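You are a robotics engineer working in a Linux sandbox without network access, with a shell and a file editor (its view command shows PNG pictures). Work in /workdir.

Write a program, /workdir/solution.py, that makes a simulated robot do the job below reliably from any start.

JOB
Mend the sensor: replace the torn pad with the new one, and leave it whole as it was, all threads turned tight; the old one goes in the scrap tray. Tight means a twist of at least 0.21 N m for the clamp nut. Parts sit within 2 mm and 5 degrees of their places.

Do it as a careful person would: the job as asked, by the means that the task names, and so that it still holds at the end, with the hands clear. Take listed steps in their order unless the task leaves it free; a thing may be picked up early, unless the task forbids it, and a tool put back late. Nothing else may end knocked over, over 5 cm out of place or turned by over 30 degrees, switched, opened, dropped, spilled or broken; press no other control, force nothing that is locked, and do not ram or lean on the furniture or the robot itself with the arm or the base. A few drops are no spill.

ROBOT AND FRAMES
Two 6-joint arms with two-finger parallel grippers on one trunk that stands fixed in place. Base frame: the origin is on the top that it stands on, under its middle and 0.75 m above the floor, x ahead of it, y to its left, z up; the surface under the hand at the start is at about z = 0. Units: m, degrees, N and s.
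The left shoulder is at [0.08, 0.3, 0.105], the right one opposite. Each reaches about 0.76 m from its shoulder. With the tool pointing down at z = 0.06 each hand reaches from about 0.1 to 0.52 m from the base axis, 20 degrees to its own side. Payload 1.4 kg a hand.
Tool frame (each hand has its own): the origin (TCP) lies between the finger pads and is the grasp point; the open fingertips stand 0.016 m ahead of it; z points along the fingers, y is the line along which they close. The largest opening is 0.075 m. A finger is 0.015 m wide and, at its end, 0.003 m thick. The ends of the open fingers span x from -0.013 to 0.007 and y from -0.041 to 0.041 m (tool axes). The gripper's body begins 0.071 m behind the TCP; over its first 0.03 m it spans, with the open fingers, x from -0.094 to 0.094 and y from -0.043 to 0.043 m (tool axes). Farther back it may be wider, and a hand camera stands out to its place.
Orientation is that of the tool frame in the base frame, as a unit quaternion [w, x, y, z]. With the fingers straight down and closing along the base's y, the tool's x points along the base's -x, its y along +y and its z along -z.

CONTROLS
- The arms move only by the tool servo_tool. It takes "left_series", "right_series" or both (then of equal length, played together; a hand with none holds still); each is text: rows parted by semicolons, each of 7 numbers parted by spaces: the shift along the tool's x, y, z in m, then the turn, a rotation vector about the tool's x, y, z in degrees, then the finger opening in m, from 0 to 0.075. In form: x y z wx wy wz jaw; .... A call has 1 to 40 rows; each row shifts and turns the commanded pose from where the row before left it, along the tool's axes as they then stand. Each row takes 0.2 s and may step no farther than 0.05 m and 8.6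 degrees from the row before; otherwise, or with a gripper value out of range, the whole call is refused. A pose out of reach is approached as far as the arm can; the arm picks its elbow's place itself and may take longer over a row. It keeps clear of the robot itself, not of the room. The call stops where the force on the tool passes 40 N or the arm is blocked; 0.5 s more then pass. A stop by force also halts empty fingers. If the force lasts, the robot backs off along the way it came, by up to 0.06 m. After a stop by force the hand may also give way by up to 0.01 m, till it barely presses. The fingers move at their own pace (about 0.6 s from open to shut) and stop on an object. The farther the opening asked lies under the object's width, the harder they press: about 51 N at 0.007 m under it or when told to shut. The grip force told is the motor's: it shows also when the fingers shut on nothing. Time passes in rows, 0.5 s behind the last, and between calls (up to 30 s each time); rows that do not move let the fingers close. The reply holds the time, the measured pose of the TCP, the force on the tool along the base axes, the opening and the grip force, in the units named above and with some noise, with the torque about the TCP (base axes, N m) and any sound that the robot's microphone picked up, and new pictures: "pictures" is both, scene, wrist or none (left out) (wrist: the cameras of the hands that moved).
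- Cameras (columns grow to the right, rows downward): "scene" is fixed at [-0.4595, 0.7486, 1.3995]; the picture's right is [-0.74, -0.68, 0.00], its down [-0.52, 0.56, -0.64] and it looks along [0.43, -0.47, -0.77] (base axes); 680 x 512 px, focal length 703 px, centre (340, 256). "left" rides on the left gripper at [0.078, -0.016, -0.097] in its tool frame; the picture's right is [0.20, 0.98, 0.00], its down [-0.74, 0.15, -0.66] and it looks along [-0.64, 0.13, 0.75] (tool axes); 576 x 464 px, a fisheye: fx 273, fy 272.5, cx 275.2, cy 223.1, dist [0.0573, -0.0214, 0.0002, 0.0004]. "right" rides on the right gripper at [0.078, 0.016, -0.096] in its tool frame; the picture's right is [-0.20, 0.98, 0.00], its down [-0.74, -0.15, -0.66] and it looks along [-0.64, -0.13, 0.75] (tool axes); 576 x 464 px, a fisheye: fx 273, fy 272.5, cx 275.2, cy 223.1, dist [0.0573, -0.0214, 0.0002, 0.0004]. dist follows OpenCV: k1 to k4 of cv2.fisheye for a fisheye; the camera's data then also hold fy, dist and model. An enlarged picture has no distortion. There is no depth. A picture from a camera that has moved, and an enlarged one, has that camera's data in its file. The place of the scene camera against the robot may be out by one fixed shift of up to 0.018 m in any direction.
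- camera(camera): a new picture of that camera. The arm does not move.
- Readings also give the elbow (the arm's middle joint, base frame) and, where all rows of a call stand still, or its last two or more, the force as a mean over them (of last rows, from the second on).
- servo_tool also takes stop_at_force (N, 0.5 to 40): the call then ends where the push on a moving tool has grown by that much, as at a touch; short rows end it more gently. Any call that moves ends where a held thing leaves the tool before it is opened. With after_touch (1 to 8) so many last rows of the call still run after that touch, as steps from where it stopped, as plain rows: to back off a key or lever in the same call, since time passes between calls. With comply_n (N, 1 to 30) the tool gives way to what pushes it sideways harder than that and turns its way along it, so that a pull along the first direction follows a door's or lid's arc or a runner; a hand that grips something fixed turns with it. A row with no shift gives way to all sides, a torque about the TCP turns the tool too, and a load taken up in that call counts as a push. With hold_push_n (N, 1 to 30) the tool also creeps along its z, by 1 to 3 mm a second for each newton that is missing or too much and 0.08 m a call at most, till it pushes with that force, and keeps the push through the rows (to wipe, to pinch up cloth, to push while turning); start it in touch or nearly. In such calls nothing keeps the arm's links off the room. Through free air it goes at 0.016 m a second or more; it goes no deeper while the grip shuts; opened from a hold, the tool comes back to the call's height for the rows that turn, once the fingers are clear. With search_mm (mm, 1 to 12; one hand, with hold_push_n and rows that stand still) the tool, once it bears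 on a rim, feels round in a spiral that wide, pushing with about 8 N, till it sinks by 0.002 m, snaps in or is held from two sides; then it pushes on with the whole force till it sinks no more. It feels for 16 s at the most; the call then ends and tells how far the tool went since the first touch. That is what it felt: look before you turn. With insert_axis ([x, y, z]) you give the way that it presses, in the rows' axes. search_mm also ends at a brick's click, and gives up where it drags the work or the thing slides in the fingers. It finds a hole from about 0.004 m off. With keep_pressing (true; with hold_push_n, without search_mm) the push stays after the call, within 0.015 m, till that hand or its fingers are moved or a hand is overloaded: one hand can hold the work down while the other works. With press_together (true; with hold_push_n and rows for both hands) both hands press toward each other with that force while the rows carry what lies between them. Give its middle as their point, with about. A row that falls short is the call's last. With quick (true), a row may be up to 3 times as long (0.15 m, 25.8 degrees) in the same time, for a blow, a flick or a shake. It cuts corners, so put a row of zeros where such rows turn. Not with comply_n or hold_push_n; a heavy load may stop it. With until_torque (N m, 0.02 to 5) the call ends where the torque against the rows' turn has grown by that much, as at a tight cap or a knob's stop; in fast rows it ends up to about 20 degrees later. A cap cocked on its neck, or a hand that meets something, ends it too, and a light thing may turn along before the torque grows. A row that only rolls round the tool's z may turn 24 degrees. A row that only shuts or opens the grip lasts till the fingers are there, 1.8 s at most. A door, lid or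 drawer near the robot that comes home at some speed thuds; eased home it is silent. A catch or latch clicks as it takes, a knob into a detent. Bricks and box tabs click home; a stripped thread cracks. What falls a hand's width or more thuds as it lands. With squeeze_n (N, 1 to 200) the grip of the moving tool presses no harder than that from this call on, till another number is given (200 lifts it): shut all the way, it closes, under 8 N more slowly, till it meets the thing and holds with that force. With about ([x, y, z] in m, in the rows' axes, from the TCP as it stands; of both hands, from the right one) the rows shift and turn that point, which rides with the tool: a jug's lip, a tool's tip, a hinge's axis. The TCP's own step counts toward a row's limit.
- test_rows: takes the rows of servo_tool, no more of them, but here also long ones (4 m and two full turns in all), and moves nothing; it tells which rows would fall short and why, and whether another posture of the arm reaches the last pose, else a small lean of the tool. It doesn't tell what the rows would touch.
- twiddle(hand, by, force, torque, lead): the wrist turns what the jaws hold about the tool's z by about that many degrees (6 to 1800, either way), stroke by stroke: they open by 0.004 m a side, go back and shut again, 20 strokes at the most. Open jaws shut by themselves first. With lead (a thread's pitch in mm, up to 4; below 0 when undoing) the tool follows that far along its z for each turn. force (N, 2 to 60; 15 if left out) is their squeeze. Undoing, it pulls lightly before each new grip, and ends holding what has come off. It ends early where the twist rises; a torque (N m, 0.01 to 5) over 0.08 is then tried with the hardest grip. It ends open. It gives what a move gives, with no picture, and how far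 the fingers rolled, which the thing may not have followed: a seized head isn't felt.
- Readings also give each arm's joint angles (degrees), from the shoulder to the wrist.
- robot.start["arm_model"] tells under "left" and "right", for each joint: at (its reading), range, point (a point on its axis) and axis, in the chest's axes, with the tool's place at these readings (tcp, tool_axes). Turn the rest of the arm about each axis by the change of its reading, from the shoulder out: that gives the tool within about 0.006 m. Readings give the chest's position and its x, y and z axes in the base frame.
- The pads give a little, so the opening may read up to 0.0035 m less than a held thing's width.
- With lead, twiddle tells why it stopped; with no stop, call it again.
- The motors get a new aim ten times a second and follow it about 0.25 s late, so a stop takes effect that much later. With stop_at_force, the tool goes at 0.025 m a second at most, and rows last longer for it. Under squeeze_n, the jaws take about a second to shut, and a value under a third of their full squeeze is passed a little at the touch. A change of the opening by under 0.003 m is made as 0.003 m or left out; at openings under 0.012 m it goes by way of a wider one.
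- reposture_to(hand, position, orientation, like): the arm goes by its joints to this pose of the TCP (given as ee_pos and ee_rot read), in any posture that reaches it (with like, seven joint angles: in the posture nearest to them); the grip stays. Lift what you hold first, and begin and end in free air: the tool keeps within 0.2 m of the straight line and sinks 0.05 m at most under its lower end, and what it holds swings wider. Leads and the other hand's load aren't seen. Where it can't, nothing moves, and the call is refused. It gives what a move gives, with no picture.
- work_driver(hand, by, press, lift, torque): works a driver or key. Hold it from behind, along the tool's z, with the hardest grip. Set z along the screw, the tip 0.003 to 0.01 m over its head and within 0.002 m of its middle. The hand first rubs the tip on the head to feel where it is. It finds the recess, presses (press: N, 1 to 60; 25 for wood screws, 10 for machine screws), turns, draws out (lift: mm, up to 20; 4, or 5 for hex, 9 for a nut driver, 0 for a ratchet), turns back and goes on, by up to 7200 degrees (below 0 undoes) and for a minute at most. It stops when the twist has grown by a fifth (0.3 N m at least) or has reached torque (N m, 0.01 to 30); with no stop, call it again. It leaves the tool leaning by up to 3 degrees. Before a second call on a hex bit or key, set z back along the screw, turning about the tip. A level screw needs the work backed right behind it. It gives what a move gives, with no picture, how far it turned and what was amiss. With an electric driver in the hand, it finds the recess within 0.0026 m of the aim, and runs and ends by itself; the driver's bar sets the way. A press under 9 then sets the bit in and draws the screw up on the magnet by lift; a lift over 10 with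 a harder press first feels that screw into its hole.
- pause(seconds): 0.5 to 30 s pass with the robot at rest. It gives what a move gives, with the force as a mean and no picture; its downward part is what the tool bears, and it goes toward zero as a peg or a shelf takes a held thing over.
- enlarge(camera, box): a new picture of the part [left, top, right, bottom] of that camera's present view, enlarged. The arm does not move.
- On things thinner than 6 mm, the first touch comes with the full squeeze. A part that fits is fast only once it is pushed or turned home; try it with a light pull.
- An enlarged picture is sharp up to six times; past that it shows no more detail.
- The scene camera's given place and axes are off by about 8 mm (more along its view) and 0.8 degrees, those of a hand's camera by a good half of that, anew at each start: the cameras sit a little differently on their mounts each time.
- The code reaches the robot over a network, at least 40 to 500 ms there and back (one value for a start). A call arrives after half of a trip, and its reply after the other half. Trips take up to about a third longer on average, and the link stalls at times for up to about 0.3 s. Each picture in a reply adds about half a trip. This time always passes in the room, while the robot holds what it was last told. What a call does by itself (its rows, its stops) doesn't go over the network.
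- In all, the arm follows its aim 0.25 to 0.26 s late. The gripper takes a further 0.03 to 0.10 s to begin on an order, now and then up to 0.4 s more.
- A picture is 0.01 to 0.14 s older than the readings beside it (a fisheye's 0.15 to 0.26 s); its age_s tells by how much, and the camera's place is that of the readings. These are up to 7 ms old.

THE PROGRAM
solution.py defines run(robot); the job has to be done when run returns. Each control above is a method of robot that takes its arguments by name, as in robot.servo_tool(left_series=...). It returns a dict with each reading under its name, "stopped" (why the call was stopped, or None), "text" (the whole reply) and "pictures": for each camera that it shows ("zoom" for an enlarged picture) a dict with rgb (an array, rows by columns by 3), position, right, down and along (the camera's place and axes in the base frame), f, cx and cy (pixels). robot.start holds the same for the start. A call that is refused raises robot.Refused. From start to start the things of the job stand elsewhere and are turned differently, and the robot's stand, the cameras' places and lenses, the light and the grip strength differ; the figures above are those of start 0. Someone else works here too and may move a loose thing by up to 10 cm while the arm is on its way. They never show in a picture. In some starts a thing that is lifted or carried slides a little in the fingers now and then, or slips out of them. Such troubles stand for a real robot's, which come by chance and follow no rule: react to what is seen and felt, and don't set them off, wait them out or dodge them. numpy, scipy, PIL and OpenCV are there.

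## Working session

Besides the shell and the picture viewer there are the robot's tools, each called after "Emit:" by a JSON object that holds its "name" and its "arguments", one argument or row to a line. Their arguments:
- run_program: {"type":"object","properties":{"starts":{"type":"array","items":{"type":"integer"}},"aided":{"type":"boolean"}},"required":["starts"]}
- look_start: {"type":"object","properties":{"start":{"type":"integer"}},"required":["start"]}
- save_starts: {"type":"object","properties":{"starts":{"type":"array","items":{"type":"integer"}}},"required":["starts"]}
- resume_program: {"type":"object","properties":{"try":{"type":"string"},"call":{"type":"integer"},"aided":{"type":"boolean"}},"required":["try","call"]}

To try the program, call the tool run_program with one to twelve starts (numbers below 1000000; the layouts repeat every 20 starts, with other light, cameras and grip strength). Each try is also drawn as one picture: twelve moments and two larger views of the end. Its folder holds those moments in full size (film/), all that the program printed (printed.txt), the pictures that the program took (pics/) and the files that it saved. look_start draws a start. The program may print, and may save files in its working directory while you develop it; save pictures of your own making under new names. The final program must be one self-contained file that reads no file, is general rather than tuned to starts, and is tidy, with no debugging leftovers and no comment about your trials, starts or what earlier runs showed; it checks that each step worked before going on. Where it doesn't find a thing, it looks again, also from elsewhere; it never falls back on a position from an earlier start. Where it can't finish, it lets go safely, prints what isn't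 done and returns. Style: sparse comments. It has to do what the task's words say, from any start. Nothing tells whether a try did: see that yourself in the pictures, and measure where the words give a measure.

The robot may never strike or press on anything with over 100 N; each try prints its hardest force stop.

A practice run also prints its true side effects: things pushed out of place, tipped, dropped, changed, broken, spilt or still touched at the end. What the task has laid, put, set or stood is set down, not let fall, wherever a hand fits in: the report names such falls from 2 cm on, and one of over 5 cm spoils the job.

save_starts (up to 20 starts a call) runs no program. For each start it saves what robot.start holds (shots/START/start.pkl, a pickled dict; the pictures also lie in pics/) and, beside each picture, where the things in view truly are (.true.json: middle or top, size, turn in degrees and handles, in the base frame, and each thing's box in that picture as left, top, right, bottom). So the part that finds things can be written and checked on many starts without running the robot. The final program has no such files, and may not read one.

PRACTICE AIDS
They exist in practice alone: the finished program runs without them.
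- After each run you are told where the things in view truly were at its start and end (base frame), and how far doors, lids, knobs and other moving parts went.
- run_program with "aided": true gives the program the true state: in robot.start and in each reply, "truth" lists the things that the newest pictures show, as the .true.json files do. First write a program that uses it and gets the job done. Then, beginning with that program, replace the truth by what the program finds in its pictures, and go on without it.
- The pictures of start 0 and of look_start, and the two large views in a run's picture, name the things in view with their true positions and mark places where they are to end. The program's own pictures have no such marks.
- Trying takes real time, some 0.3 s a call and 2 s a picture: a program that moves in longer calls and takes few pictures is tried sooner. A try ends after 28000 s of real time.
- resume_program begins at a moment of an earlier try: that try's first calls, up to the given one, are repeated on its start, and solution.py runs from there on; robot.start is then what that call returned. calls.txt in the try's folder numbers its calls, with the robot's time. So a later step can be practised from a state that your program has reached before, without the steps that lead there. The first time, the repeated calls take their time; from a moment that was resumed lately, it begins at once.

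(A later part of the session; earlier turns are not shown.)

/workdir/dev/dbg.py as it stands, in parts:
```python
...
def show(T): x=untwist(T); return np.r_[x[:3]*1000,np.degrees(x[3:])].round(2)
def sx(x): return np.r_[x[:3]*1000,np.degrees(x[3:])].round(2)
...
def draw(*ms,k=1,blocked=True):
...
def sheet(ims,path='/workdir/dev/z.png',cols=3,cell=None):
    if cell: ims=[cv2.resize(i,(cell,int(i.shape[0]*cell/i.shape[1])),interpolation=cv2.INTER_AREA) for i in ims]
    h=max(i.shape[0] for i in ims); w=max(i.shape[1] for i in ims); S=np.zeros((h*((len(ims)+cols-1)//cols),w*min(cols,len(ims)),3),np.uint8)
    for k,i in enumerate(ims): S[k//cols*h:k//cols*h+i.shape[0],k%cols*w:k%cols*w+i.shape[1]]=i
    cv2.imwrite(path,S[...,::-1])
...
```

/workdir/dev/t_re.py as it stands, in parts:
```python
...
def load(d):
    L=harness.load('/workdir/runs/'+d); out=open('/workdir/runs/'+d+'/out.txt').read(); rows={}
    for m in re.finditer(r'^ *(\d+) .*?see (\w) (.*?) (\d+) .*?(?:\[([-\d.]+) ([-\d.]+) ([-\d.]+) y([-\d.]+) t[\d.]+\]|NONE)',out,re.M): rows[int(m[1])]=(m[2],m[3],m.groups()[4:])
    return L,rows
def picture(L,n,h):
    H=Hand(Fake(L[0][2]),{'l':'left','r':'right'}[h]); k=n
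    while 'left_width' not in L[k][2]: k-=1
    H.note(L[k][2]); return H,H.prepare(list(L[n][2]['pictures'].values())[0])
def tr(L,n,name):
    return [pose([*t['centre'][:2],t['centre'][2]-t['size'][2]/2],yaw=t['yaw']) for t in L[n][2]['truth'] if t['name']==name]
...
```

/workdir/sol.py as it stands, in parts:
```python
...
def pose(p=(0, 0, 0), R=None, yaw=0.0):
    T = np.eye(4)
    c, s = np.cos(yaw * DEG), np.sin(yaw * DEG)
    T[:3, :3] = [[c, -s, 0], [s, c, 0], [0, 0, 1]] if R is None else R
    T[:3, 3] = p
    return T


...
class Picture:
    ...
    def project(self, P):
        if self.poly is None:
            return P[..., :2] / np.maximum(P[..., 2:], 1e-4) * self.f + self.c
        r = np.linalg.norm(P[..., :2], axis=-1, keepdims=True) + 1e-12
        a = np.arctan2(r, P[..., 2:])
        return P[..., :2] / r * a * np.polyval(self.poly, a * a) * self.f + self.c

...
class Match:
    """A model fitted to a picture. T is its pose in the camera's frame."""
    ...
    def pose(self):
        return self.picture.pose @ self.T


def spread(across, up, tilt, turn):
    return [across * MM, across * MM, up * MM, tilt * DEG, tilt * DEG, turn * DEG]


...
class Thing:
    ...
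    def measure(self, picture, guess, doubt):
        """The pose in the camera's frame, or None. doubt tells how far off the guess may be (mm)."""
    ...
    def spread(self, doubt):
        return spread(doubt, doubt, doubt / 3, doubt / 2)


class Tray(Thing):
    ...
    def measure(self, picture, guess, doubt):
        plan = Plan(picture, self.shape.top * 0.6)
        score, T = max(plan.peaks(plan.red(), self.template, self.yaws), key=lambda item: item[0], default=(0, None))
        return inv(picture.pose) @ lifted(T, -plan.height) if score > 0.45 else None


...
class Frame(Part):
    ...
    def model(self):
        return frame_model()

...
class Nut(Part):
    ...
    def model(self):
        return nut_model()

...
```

View /workdir/dev/z.png

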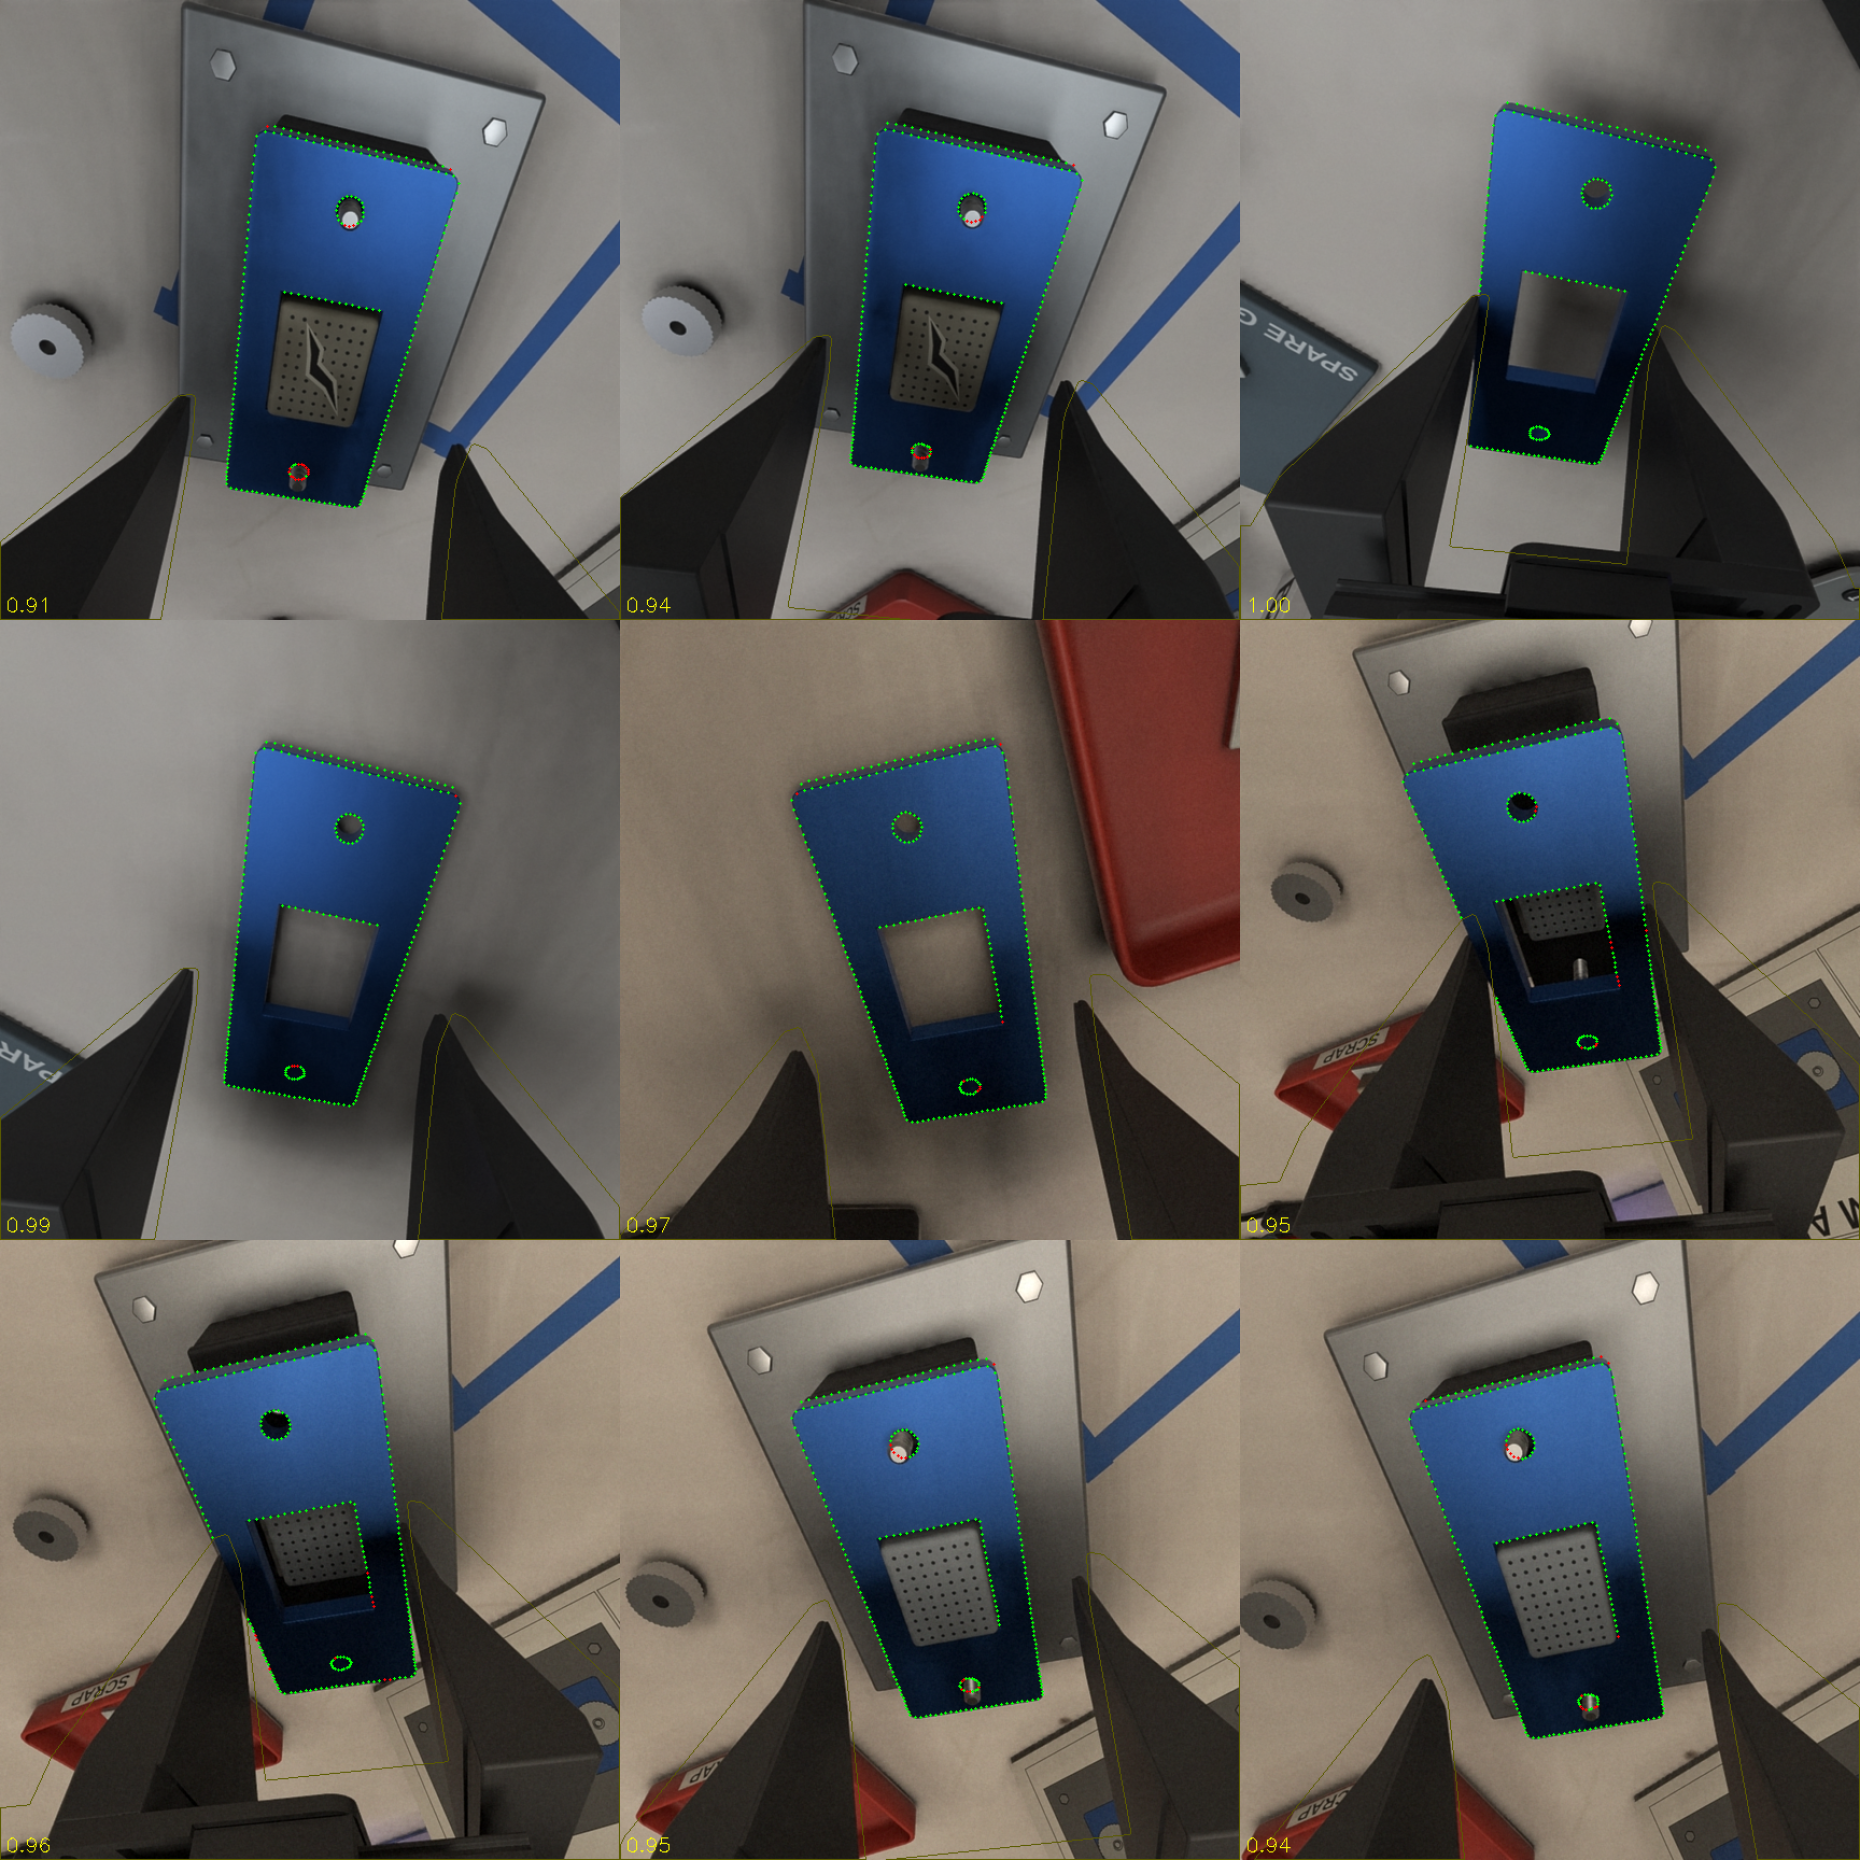

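```bash
cd /workdir; cat > dev/t_nut.py <<'E'
import sys; sys.path[:0]=['/workdir/dev','/workdir']
from t_re import *
ims=[]
for d in sys.argv[1:]:
    L,rows=load(d)
    for n,(h,name,v) in rows.items():
        if 'nut' not in name or v[0] is None: continue
        H,pic=picture(L,n,h); G=min(tr(L,n,'clamp nut'),key=lambda T:np.linalg.norm(T[:2,3]*1000-np.array(v[:2],float)))
        nu=Nut(1); T=nu.measure(pic,G,20)
        if T is None: print(n,'none'); continue
        W=pic.pose@T
        m=Match(pic,nu.model(),T,spread(4,4,8,.01),(6,3,2,2)); sd=np.sqrt(np.diag(np.linalg.inv(m.information)))
        print(d,n,'q %.2f'%m.quality,m.count,'tilt',show(pose(R=m.pose[:3,:3]))[3:5],'shift',show(inv(T)@m.T)[:3],'sd',sx(sd)[:5])
        u=pic.project(m.T[:3,3][None])[0].astype(int); ims.append(draw(m)[max(u[1]-110,0):u[1]+110,max(u[0]-110,0):u[0]+110])
sheet([cv2.resize(i,None,fx=1.5,fy=1.5) for i in ims],cols=4)
E
python3 dev/t_nut.py 013_start1 013_start10
```

```text
013_start1 110 q 0.85 56 tilt [-0.14  3.03] shift [-0.05  0.09 -0.11] sd [0.58 1.22 1.36 1.23 1.06]
013_start1 125 q 0.86 80 tilt [-0.64  2.73] shift [-0.05  0.13 -0.16] sd [0.33 0.72 0.87 0.95 0.97]
013_start1 208 q 0.77 53 tilt [-0.34  2.09] shift [-0.11  0.15 -0.2 ] sd [0.66 1.23 1.43 1.26 1.07]
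013_start1 222 q 0.89 79 tilt [-0.38  1.37] shift [ 0.03 -0.08  0.09] sd [0.38 0.71 0.91 1.03 1.08]
114 none
128 none
211 none
013_start10 225 q 0.77 69 tilt [ -0.73 -35.57] shift [-0.19  0.23 -0.01] sd [0.42 0.32 0.65 1.22 1.76]
```

View /workdir/dev/z.png

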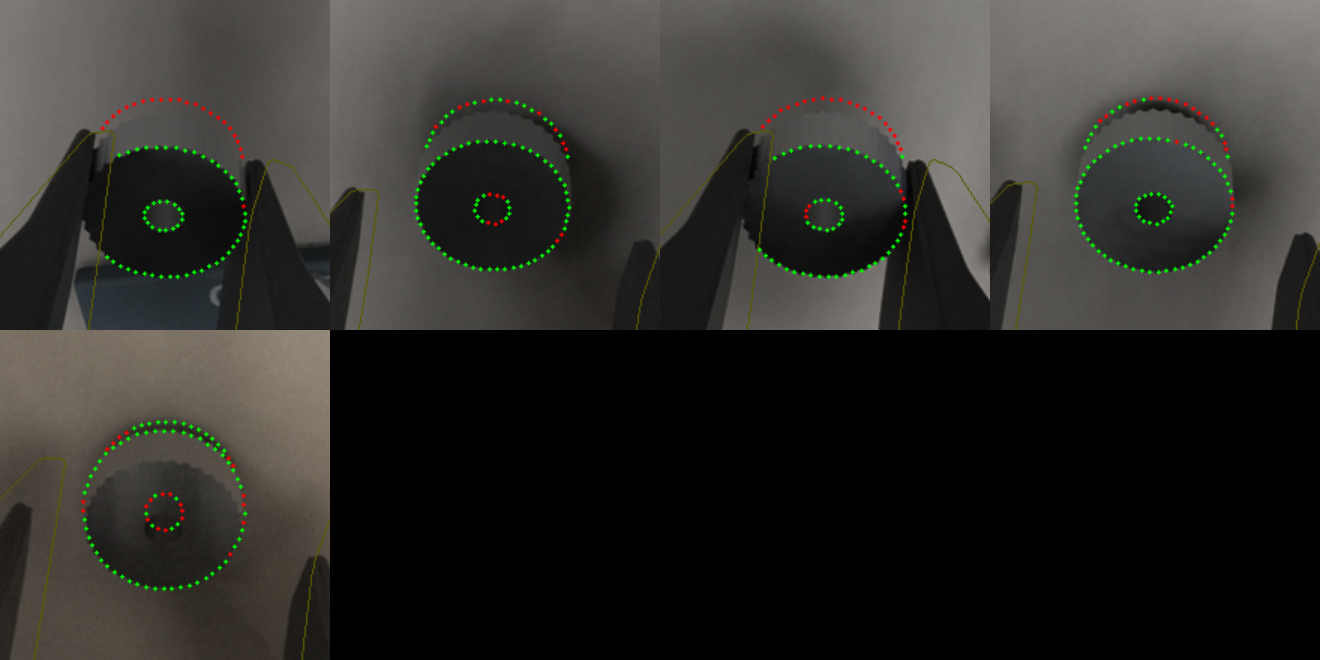

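```bash
cd /workdir; wc -l src/*.py; cat src/10_geometry.py src/20_vision.py
```

```text
   93 src/10_geometry.py
  226 src/20_vision.py
   61 src/30_models.py
  135 src/35_search.py
  270 src/40_hand.py
  197 src/50_things.py
  531 src/60_job.py
 1513 total
"""Replace the torn gel pad of the touch sensor.

The hand cameras are matched against edge models of the parts; the same matches calibrate
the arms. Lengths are in metres, except the dimensions of prisms and outlines (mm).
"""
from collections import Counter

import cv2
import numpy as np
from scipy.ndimage import gaussian_filter1d
from scipy.optimize import least_squares
from scipy.spatial import cKDTree
from scipy.spatial.transform import Rotation

MM = 1e-3
DEG = np.pi / 180


class Failed(Exception):
    """A step cannot be carried out."""


class Retry(Exception):
    """A step went wrong in a way that looking again can mend."""


# ---------------------------------------------------------------- poses

def pose(p=(0, 0, 0), R=None, yaw=0.0):
    T = np.eye(4)
    c, s = np.cos(yaw * DEG), np.sin(yaw * DEG)
    T[:3, :3] = [[c, -s, 0], [s, c, 0], [0, 0, 1]] if R is None else R
    T[:3, 3] = p
    return T


def inv(T):
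    return pose(-T[:3, :3].T @ T[:3, 3], T[:3, :3].T)


def apply(T, P):
    return np.asarray(P) @ T[:3, :3].T + T[:3, 3]


def twist(x):
    return pose(x[:3], cv2.Rodrigues(np.array(x[3:], float))[0])


def untwist(T):
    return np.r_[T[:3, 3], Rotation.from_matrix(T[:3, :3]).as_rotvec()]


def difference(A, B):
    """Shift and turn from B to A, in the outer frame's axes."""
    return np.r_[A[:3, 3] - B[:3, 3], untwist(A @ inv(B))[3:]]


def displaced(T, x):
    return pose(T[:3, 3] + x[:3], twist(x)[:3, :3] @ T[:3, :3])


def lifted(T, dz):
    return pose((0, 0, dz)) @ T


def yaw_of(T):
    return np.arctan2(T[1, 0], T[0, 0]) / DEG


def tilt_of(T):
    return np.arccos(min(abs(T[2, 2]), 1.0)) / DEG


def wrap(angle, period=360.0):
    return (angle + period / 2) % period - period / 2


def unit(v):
    return v / (np.linalg.norm(v, axis=-1, keepdims=True) + 1e-12)


DOWN = pose(R=np.diag([-1.0, 1.0, -1.0]))


def downward(p, yaw):
    """Tool pose with the fingers down and the camera on the side opposite to yaw."""
    return pose(p, yaw=yaw) @ DOWN


def heading(T):
    return yaw_of(T @ DOWN)


# ---------------------------------------------------------------- pictures and edge matching

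ANY, BLUE, NOT_BLUE, DARK, LIGHT = range(5)


class Picture:
    def __init__(self, data):
        self.rgb = np.asarray(data['rgb'], np.float32)
        self.size = np.array(self.rgb.shape[1::-1])
        self.f = np.array([data['f'], data.get('fy', data['f'])])
        self.c = np.array([data['cx'], data['cy']]) - 0.5
        self.poly = [*data['dist'][::-1], 1] if data.get('model') == 'fisheye' else None
        axes = np.array([data['right'], data['down'], data['along']]).T
        self.given = pose(data['position'], Rotation.from_matrix(axes).as_matrix())
        self.pose = self.given
        self.blocked = np.zeros(self.rgb.shape[:2], np.uint8)

    def project(self, P):
        if self.poly is None:
            return P[..., :2] / np.maximum(P[..., 2:], 1e-4) * self.f + self.c
        r = np.linalg.norm(P[..., :2], axis=-1, keepdims=True) + 1e-12
        a = np.arctan2(r, P[..., 2:])
        return P[..., :2] / r * a * np.polyval(self.poly, a * a) * self.f + self.c

    def sample(self, uv):
        grid = uv.astype(np.float32).reshape(uv.shape[0], -1, 2)
        out = cv2.remap(self.rgb, grid, None, cv2.INTER_LINEAR, borderMode=cv2.BORDER_REPLICATE)
        return out.reshape(*uv.shape[:-1], 3)

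    def sees(self, P):
        uv = self.project(P)
        inside = ((uv > 3) & (uv < self.size - 4)).all(-1)
        inside &= P[..., 2] > 0.42 * np.linalg.norm(P, axis=-1)
        ij = np.clip(uv, 0, self.size - 1).astype(int)
        return inside & (self.blocked[ij[..., 1], ij[..., 0]] == 0)

    def block(self, P, margin=3):
        """Mask the convex hull of points given in the camera's frame."""
        uv = np.clip(self.project(P[P[:, 2] > 0.005]), -5000, 5000)
        hull = cv2.convexHull(uv.round().astype(np.int32))
        cv2.fillConvexPoly(self.blocked, hull, 1)
        cv2.polylines(self.blocked, [hull], True, 1, 2 * margin)


class Prism:
    """Upright prism whose outline is a rounded rectangle."""

    def __init__(self, length, width, radius, bottom, top, at=(0, 0)):
        self.half = np.array([length, width]) * MM / 2
        self.radius, self.bottom, self.top = radius * MM, bottom * MM, top * MM
        self.at = np.array(at) * MM

    def outline(self, step):
        points, normals, core = [], [], self.half - self.radius
        for k, corner in enumerate([(1, 1), (-1, 1), (-1, -1), (1, -1)]):
            n = max(int(self.radius * np.pi / 2 / step), 0 if core.max() > 1e-6 else 4)
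            a = (k + (np.arange(n) + 0.5) / max(n, 1)) * np.pi / 2
            arc = np.c_[np.cos(a), np.sin(a)]
            out = np.round([np.cos((k + 1) * np.pi / 2), np.sin((k + 1) * np.pi / 2)])
            along = np.array([-out[1], out[0]]) * core
            n = int(2 * np.linalg.norm(along) / step)
            side = np.outer((np.arange(n) + 0.5) / max(n, 1) * 2 - 1, along)
            points += [core * corner + self.radius * arc, out * self.half + side]
            normals += [arc, np.tile(out, (n, 1))]
        return np.vstack(points) + self.at, np.vstack(normals)

    def distance(self, xy):
        q = abs(xy - self.at) - self.half + self.radius
        return np.linalg.norm(np.maximum(q, 0), axis=-1) + np.minimum(q.max(-1), 0) - self.radius

    def hides(self, P, eye, grow):
        d = eye - P
        t = (np.array([self.bottom, self.top]) - P[:, 2:]) / np.where(abs(d[:, 2:]) < 1e-9, 1e-9, d[:, 2:])
        t = np.clip(np.sort(t, 1), 0, 1)
        steps = t[:, :1] + (t[:, 1:] - t[:, :1]) * np.linspace(0, 1, 12)
        gap = self.distance(P[:, None, :2] + steps[..., None] * d[:, None, :2]).min(1)
        return (t[:, 1] > t[:, 0] + 1e-4) & (gap < grow)

    def corners(self):
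        xy = self.outline(4 * MM)[0]
        return np.vstack([np.c_[xy, np.full(len(xy), z)] for z in (self.bottom, self.top)])


def disc(diameter, bottom, top, at=(0, 0)):
    return Prism(diameter, diameter, diameter / 2, bottom, top, at)


class Rim:
    """Edge of a prism: its 'top', the 'far' or 'near' half of that, or the near 'foot'.

    kind tells how the inside of the outline differs from the outside.
    """

    def __init__(self, prism, part, kind, weight=1.0, step=2.0):
        self.prism, self.part, self.kind, self.weight = prism, part, kind, weight
        self.xy, self.out = prism.outline(step * MM)

    def samples(self, eye):
        near = ((eye[:2] - self.xy) * self.out).sum(1) > 0
        keep = {'top': near | True, 'far': ~near}.get(self.part, near)
        z = np.full(keep.sum(), self.prism.bottom if self.part == 'foot' else self.prism.top)
        out = np.c_[self.out[keep], 0 * z]
        return np.c_[self.xy[keep], z], np.cross([0, 0, 1], out), out


class Flank:
    """The two upright outlines of a cylinder."""

    def __init__(self, prism, kind, weight=1.0, step=1.5):
        self.prism, self.kind, self.weight = prism, kind, weight
        self.z = np.arange(prism.bottom + MM, prism.top - 0.5 * MM, step * MM)

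    def samples(self, eye):
        toward = eye[:2] - self.prism.at
        c = min(self.prism.radius / (np.linalg.norm(toward) + 1e-9), 1.0)
        z = self.z if c < 0.7 else self.z[:0]
        a = np.arctan2(toward[1], toward[0]) + np.repeat([-1, 1], len(z)) * np.arccos(c)
        out = np.c_[np.cos(a), np.sin(a), 0 * a]
        P = np.c_[self.prism.at + self.prism.radius * out[:, :2], np.tile(z, 2)]
        return P, np.tile([0.0, 0.0, 1.0], (len(P), 1)), out


class Line:
    """Polyline with a fixed outward direction."""
    prism = None

    def __init__(self, corners, out, kind, weight=1.0, step=1.0):
        corners = np.array(corners, float)
        s = np.r_[0, np.cumsum(np.linalg.norm(np.diff(corners, axis=0), axis=1))]
        t = np.arange(0, s[-1], step)
        P = np.array([np.interp(t, s, c) for c in corners.T]).T * MM
        self.data = (P[1:] + P[:-1]) / 2, unit(np.diff(P, axis=0)), np.tile(out, (len(P) - 1, 1))
        self.kind, self.weight = kind, weight

    def samples(self, eye):
        return self.data


class Model:
    def __init__(self, edges, solids=()):
        self.edges, self.solids = list(edges), list(solids)

    def __add__(self, other):
        return Model(self.edges + other.edges, self.solids + other.solids)

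    def visible(self, picture, T):
        """Rows of point, tangent, outward direction, kind, weight and edge number."""
        eye, rows = inv(T)[:3, 3], []
        for i, edge in enumerate(self.edges):
            P, tangent, out = edge.samples(eye)
            keep = np.ones(len(P), bool)
            for solid in self.solids:
                if solid is not edge.prism and len(P) and solid.top > P[:, 2].min() + 0.2 * MM:
                    keep &= ~solid.hides(P, eye, 0.4 * MM)
            rows.append(np.c_[P, tangent, out, np.tile([edge.kind, edge.weight, i], (len(P), 1))][keep])
        rows = np.vstack(rows)
        return rows[picture.sees(apply(T, rows[:, :3]))]


def edge_candidates(picture, rows, T, reach):
    """Offsets and strengths of the three best edges across each projected sample."""
    P = rows[:, :3]
    uv = picture.project(apply(T, P))
    t = unit(picture.project(apply(T, P + 1e-4 * rows[:, 3:6])) - uv)
    n = np.c_[t[:, 1], -t[:, 0]]
    outward = picture.project(apply(T, P + 1e-4 * rows[:, 6:9])) - uv
    n *= np.where((outward * n).sum(1, keepdims=True) < 0, -1, 1)
    s = np.arange(-reach - 4, reach + 4.01, 0.5)
    grid = s[:, None, None] * n[:, None, None] + np.arange(-2, 3)[:, None] * t[:, None, None]
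    profile = picture.sample(uv[:, None, None] + grid).mean(2)
    slope = 2 * gaussian_filter1d(profile, 1.6, axis=1, order=1, mode='nearest')
    light, blue = slope @ [0.3, 0.55, 0.15], (slope[..., 2] - slope[..., 0]) / 2
    size = np.hypot(light, blue)
    kind = rows[:, 9:10]
    r = np.select([kind == BLUE, kind == NOT_BLUE, kind == DARK, kind == LIGHT],
                  [np.minimum(size, -3 * blue), np.minimum(size, 3 * blue), light, -light], size)
    r = r / np.sqrt(gaussian_filter1d(profile.mean(-1), 3, axis=1) / 100 + 0.1)
    before, mid, after = r[:, 6:-8], r[:, 7:-7], r[:, 8:-6]
    peak = np.where((mid > before) & (mid >= after) & (mid > 1.5), mid, 0)
    best = np.arange(len(r))[:, None], np.argsort(-peak, 1)[:, :3]
    bend = np.minimum(before[best] - 2 * mid[best] + after[best], -1e-6)
    return uv, n, s[7:-7][best[1]] + 0.25 * (before - after)[best] / bend * (peak[best] > 0), peak[best]


class Match:
    """A model fitted to a picture. T is its pose in the camera's frame."""

    def __init__(self, picture, model, T, spread, reaches=(12, 6, 3, 2)):
        self.picture, self.model = picture, model
        self.T, self.quality, self.count = T, 0.0, 0
        self.rows, self.good = np.zeros((0, 12)), np.zeros(0, bool)
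        prior = np.diag(np.array(spread, float) ** -2)
        for reach in reaches:
            rows = model.visible(picture, self.T)
            if len(rows) < 12:
                self.quality = 0.0
                return
            uv, n, offset, strength = edge_candidates(picture, rows, self.T, reach)
            merit = strength / (strength.max(1, keepdims=True) + 1e-6) * np.minimum(strength / 6, 1)
            P, each = rows[:, :3], np.arange(len(rows))
            for scale in np.maximum(reach * np.array([1, 0.7, 0.5, 0.35, 0.25]), 0.6):
                at = picture.project(apply(self.T, P))
                shift = np.array([((picture.project(apply(self.T, P + d)) - at) * n).sum(1)
                                  for d in np.eye(3) * 1e-5]).T / 1e-5
                J = np.c_[shift, np.cross(P, shift)]
                miss = offset - ((at - uv) * n).sum(1, keepdims=True)
                likely = merit / (1 + (miss / scale) ** 2) ** 2
                pick = each, likely.argmax(1)
                w = likely[pick] * rows[:, 10] / (2 * scale) ** 2
                H = J.T @ (J * w[:, None]) + prior
                pull = J.T @ (w * miss[pick]) - prior @ untwist(inv(T) @ self.T)
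                self.T = self.T @ twist(np.linalg.solve(H, pull))
            self.rows, self.information = rows, H
            self.good = (abs(miss[pick]) < max(1.2, reach / 3)) & (strength[pick] > 0)
            self.quality = np.average(self.good, weights=rows[:, 10])
            self.count = int(self.good.sum())

    @property
    def pose(self):
        return self.picture.pose @ self.T


def spread(across, up, tilt, turn):
    return [across * MM, across * MM, up * MM, tilt * DEG, tilt * DEG, turn * DEG]
```

```bash
cd /workdir; cat src/30_models.py src/35_search.py
```

```text
# ---------------------------------------------------------------- shapes (mm)

STUD_X, THREAD_TURNS, THREAD_PITCH = 46.0, 6.0, 1.0
POCKET_FLOOR, BODY_TOP, FRAME_TOP, THREAD_TOP, STUD_TOP = 43.0, 47.5, 55.5, 61.5, 64.5
FRAME_HEIGHT, NUT_HEIGHT, PAD_HEIGHT, TRAY_FLOOR = 8.0, 15.0, 18.0, 4.0
DOTS, DOT_PITCH, DOT_RADIUS = np.array([9, 7]), np.array([4.0, 3.688]), 0.6
TIP = 16.0

PLATE = Prism(159.7, 109.7, 2, 0, 14)
BODY = Prism(119.9, 47.9, 1.5, 16.6, 46.7)


def frame_model(z=0.0, weight=1.0, holes=True):
    slab = Prism(119.9, 53.9, 3, z, z + FRAME_HEIGHT - 0.5)
    edges = [Rim(slab, 'far', BLUE, weight), Rim(slab, 'foot', BLUE, weight)]
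    edges.append(Rim(Prism(119.4, 53.4, 3, z, z + FRAME_HEIGHT - 0.2), 'near', BLUE, weight / 2))
    edges.append(Rim(Prism(41.6, 31.4, 0, z, z + FRAME_HEIGHT), 'near', NOT_BLUE, weight))
    if holes:
        edges += [Rim(disc(7.4, z, z + FRAME_HEIGHT, (x, 0)), 'top', ANY, step=1) for x in (-STUD_X, STUD_X)]
    return Model(edges, [slab])


def nut_model(z=0.0, x=0.0):
    knob, hole = (disc(d, z, z + NUT_HEIGHT, (x, 0)) for d in (27.55, 6.3))
    return Model([Rim(knob, 'top', ANY, step=1.5), Rim(hole, 'top', ANY, step=1), Rim(knob, 'foot', ANY, 0.4, 1.5)], [knob])


def stud_model(z, x):
    shank = disc(6, z, STUD_TOP - 1.5, (x, 0))
    return Model([Flank(shank, ANY, step=1), Rim(disc(4, z, STUD_TOP, (x, 0)), 'top', ANY, step=0.7)], [shank])


def base_model(bare):
    edges = [Rim(PLATE, 'far', DARK, step=3), Rim(Prism(157, 107.3, 2, 0, 15.2), 'near', LIGHT, 0.5, 3)]
    edges += [Rim(disc(6.3, 15, 16.4, (x, y)), 'top', ANY, step=1) for x in (-68, 68) for y in (-42, 42)]
    edges.append(Rim(BODY, 'foot', DARK, 0.5))
    if bare:
        edges.append(Rim(BODY, 'far', DARK))
    return Model(edges, [BODY])


# A finger's outline as the hand camera sees it: x, distance from its gripping face, z.
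FINGER_FRONT = [(7, 2.6, 14.8), (7, 3.3, 13), (7, 3.9, 10.2), (7, 4.5, 7.2), (7, 5.3, 2.2), (7, 6.35, -3),
                (7, 7.25, -8), (7, 8.2, -12.8), (7, 9.95, -17.2), (7, 13.1, -25.2), (7, 16.2, -32.5)]
FINGER_BACK = [(5.9, 0.2, 15.6), (4.3, 0.2, 16), (-3.1, 0.2, 16), (-6.3, 0.2, 14), (-8.6, 0.2, 11.1),
               (-13.5, 0.15, 5.4), (-18.3, 0.3, 0), (-23.1, 0.6, -5.4), (-27.8, 0.95, -10.9)]
FINGER_HULL = FINGER_FRONT + FINGER_BACK + [(7, 0, 16), (7, 24, -50), (7, 24, -72), (7, 0, -72), (-40, 0, -25),
                                            (-55, 0, -43), (-75, 0, -66), (-75, 24, -72)]
GRIPPER_HULL = [(x, y, z) for x in (-94, 8) for y in (-60, 60) for z in (-60, -140)]
WRIST_HULL = [(x, y, z) for x, z in ((-94, -71), (-135, -120), (100, -75)) for y in (-43, 0, 43)]


def on_finger(points, side, width):
    return np.array(points, float) * [1, side, 1] + [0, side * width / MM / 2, 0]


def finger_model(width):
    return Model(Line(on_finger(outline, side, width), (0, side * out, 0), DARK)
                 for side in (-1, 1) for outline, out in ((FINGER_FRONT, 1), (FINGER_BACK, -1)))


# ---------------------------------------------------------------- finding the parts

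CELL = 1.5 * MM


class Plan:
    """A picture laid out on a level plane, as if seen from straight above."""

    def __init__(self, picture, height):
        self.height = height
        self.xy = picture.pose[:2, 3] + np.moveaxis(np.mgrid[-200:200, -200:200], 0, -1) * CELL
        P = apply(inv(picture.pose), np.dstack([self.xy, np.full(self.xy.shape[:2], height)]))
        self.rgb, self.seen = picture.sample(picture.project(P)), picture.sees(P)
        self.rgb *= 128 / np.median(self.rgb[self.seen], 0) if self.seen.any() else 1

    def tint(self, channel, against):
        return (self.rgb[..., channel] - self.rgb[..., against]) / (self.rgb.sum(-1) + 30)

    def blue(self):
        return (self.tint(2, 0) - 0.1) / 0.15

    def red(self):
        return (self.tint(0, 1) - 0.1) / 0.15

    def dark(self):
        return (65 - self.rgb.mean(-1)) / 25

    def edges(self):
        shade = cv2.GaussianBlur(np.log(self.rgb.mean(-1) + 20), (0, 0), 0.6)
        return np.hypot(*np.gradient(shade)) / 0.06

    @staticmethod
    def stamp(yaw, size):
        """Coordinates, in a turned thing's own frame, of the cells around it."""
        n = int(size / CELL)
        return np.moveaxis(np.mgrid[-n:n + 1, -n:n + 1], 0, -1) * CELL @ pose(yaw=yaw)[:2, :2]

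    def peaks(self, feature, template, yaws):
        """Scores and poses of the best places for a template that tells where the feature is and is not."""
        feature = (np.clip(feature, 0, 1) * self.seen).astype(np.float32)
        scores = []
        for yaw in yaws:
            on, off = template(self.stamp(yaw, 0.105))
            scores.append(cv2.filter2D(feature, -1, on / on.sum() - off / off.sum(), borderType=cv2.BORDER_CONSTANT))
        best, turn = np.max(scores, 0), np.argmax(scores, 0)
        return [(best[i, j], pose((*self.xy[i, j], self.height), yaw=yaws[turn[i, j]]))
                for i, j in np.argwhere((best == cv2.dilate(best, np.ones((21, 21)))) & (best > 0.3))]

    def bare(self):
        """Cells that show nothing but the table."""
        coloured = np.maximum(abs(self.tint(2, 0)), abs(self.tint(0, 1))) > 0.05
        busy = (coloured | (self.edges() > 1) | (self.rgb.mean(-1) < 65)).astype(np.float32)
        return self.seen & (cv2.blur(busy, (3, 3)) < 0.3)


def on_plane(picture, uv, height):
    """Where pixels of an enlarged picture lie on a level plane."""
    rays = np.c_[(uv - picture.c) / picture.f, np.ones(len(uv))] @ picture.pose[:3, :3].T
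    eye = picture.pose[:3, 3]
    return eye[:2] + rays[:, :2] * (height - eye[2]) / np.minimum(rays[:, 2:], -0.2)


def dark_dots(picture, radius):
    """Centres of the spots that are darker than all of a ring around them."""
    shade = cv2.GaussianBlur(np.log(picture.rgb.mean(-1) + 15), (0, 0), max(radius * 0.5, 0.7))
    ring = np.zeros((41, 41), np.uint8)
    cv2.circle(ring, (20, 20), int(np.clip(2.2 * radius + 0.5, 3, 20)), 1)
    pit = cv2.filter2D(shade, -1, ring / ring.sum()) - shade
    found = (pit == cv2.dilate(pit, np.ones((2 * int(1.5 * radius) + 3,) * 2))) & (picture.blocked == 0)
    found &= cv2.erode(shade, ring) - shade > np.maximum(0.45 * pit, 0.05)
    v, u = np.array(np.nonzero(found[1:-1, 1:-1])) + 1
    du, dv = ((a - b) / (2 * (a + b - 2 * pit[v, u]) - 1e-9)
              for a, b in ((pit[v, u - 1], pit[v, u + 1]), (pit[v - 1, u], pit[v + 1, u])))
    return np.c_[u + du, v + dv]


def lattices(xy):
    """Groups of points on a square grid, each as {(column, row): index}."""
    tree, taken = cKDTree(xy), set()
    for seed in range(len(xy)):
        steps = xy[tree.query(xy[seed], 5)[1][1:]] - xy[seed]
        across = steps[np.argmax(np.linalg.det([[steps[0], s] for s in unit(steps)]))]
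        basis = np.array([steps[0], across])
        if seed in taken or not 0.5 < np.linalg.det(basis) / np.prod(DOT_PITCH * MM) < 1.8:
            continue
        if abs(np.prod(unit(basis), 0).sum()) > 0.45:
            continue
        grid, queue = {(0, 0): seed}, [((0, 0), basis)]
        for at, basis in queue:
            for axis, way in ((0, 1), (0, -1), (1, 1), (1, -1)):
                cell = (at[0] + way * (axis == 0), at[1] + way * (axis == 1))
                miss, i = tree.query(xy[grid[at]] + way * basis[axis])
                if cell not in grid and miss < 0.8 * MM and i not in grid.values():
                    grid[cell], local = i, basis.copy()
                    local[axis] = (basis[axis] + way * (xy[i] - xy[grid[at]])) / 2
                    queue.append((cell, local))
        if len(grid) >= 24:
            taken.update(grid.values())
            counts = [Counter(cell[axis] for cell in grid) for axis in (0, 1)]
            yield {cell: i for cell, i in grid.items() if min(counts[0][cell[0]], counts[1][cell[1]]) > 2}


def fit_dots(picture, ij, uv):
    """The pose of a pad from the pixels of its dots. A grip may have squeezed it along either side."""
    P = np.c_[(ij - (DOTS - 1) / 2) * DOT_PITCH, np.zeros(len(ij))] * MM
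    _, turns, shifts, _ = cv2.solvePnPGeneric(P, (uv - picture.c) / picture.f, np.eye(3), None, flags=cv2.SOLVEPNP_IPPE)
    T = max((twist(np.r_[t.ravel(), r.ravel()]) for r, t in zip(turns, shifts)), key=lambda T: (picture.pose @ T)[2, 2])

    def misfit(x):
        scale = np.minimum([1 - x[6], 1 + x[6], 1], 1)
        return np.r_[(picture.project(apply(T @ twist(x[:6]), P * scale)) - uv).ravel(), 10 * x[6]]
    x = least_squares(misfit, np.zeros(7), loss='cauchy', f_scale=0.5, x_scale=[MM] * 3 + [DEG] * 3 + [0.01]).x
    return T @ twist(x[:6]) @ pose((0, 0, -PAD_HEIGHT * MM))


def pads_in(picture, height, near=None):
    """Poses, in the camera's frame, of the pads whose dots show.

    A grid that is partly hidden counts only if near, an expected pose, tells which part it is.
    """
    depth = (height - picture.pose[2, 3]) / min(picture.pose[2, 2], -0.5)
    uv = dark_dots(picture, DOT_RADIUS * MM * picture.f[0] / depth)
    found = []
    for grid in lattices(on_plane(picture, uv, height)) if len(uv) >= 24 else ():
        cells, options = np.array(list(grid)), []
        for ij in (cells, cells[:, ::-1] * [1, -1]):
            spare = DOTS - 1 - np.ptp(ij, axis=0)
            if spare.min() >= 0 and (near is not None or not spare.any()):
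                T = fit_dots(picture, ij - ij.min(0), uv[list(grid.values())])
                options += [T @ pose((*-DOT_PITCH * MM * hidden, 0)) for hidden in np.ndindex(*spare + 1)]
        if options:
            found.append(min(options, key=lambda T: 0 if near is None else np.linalg.norm((T - near)[:3, 3])))
    return found
```

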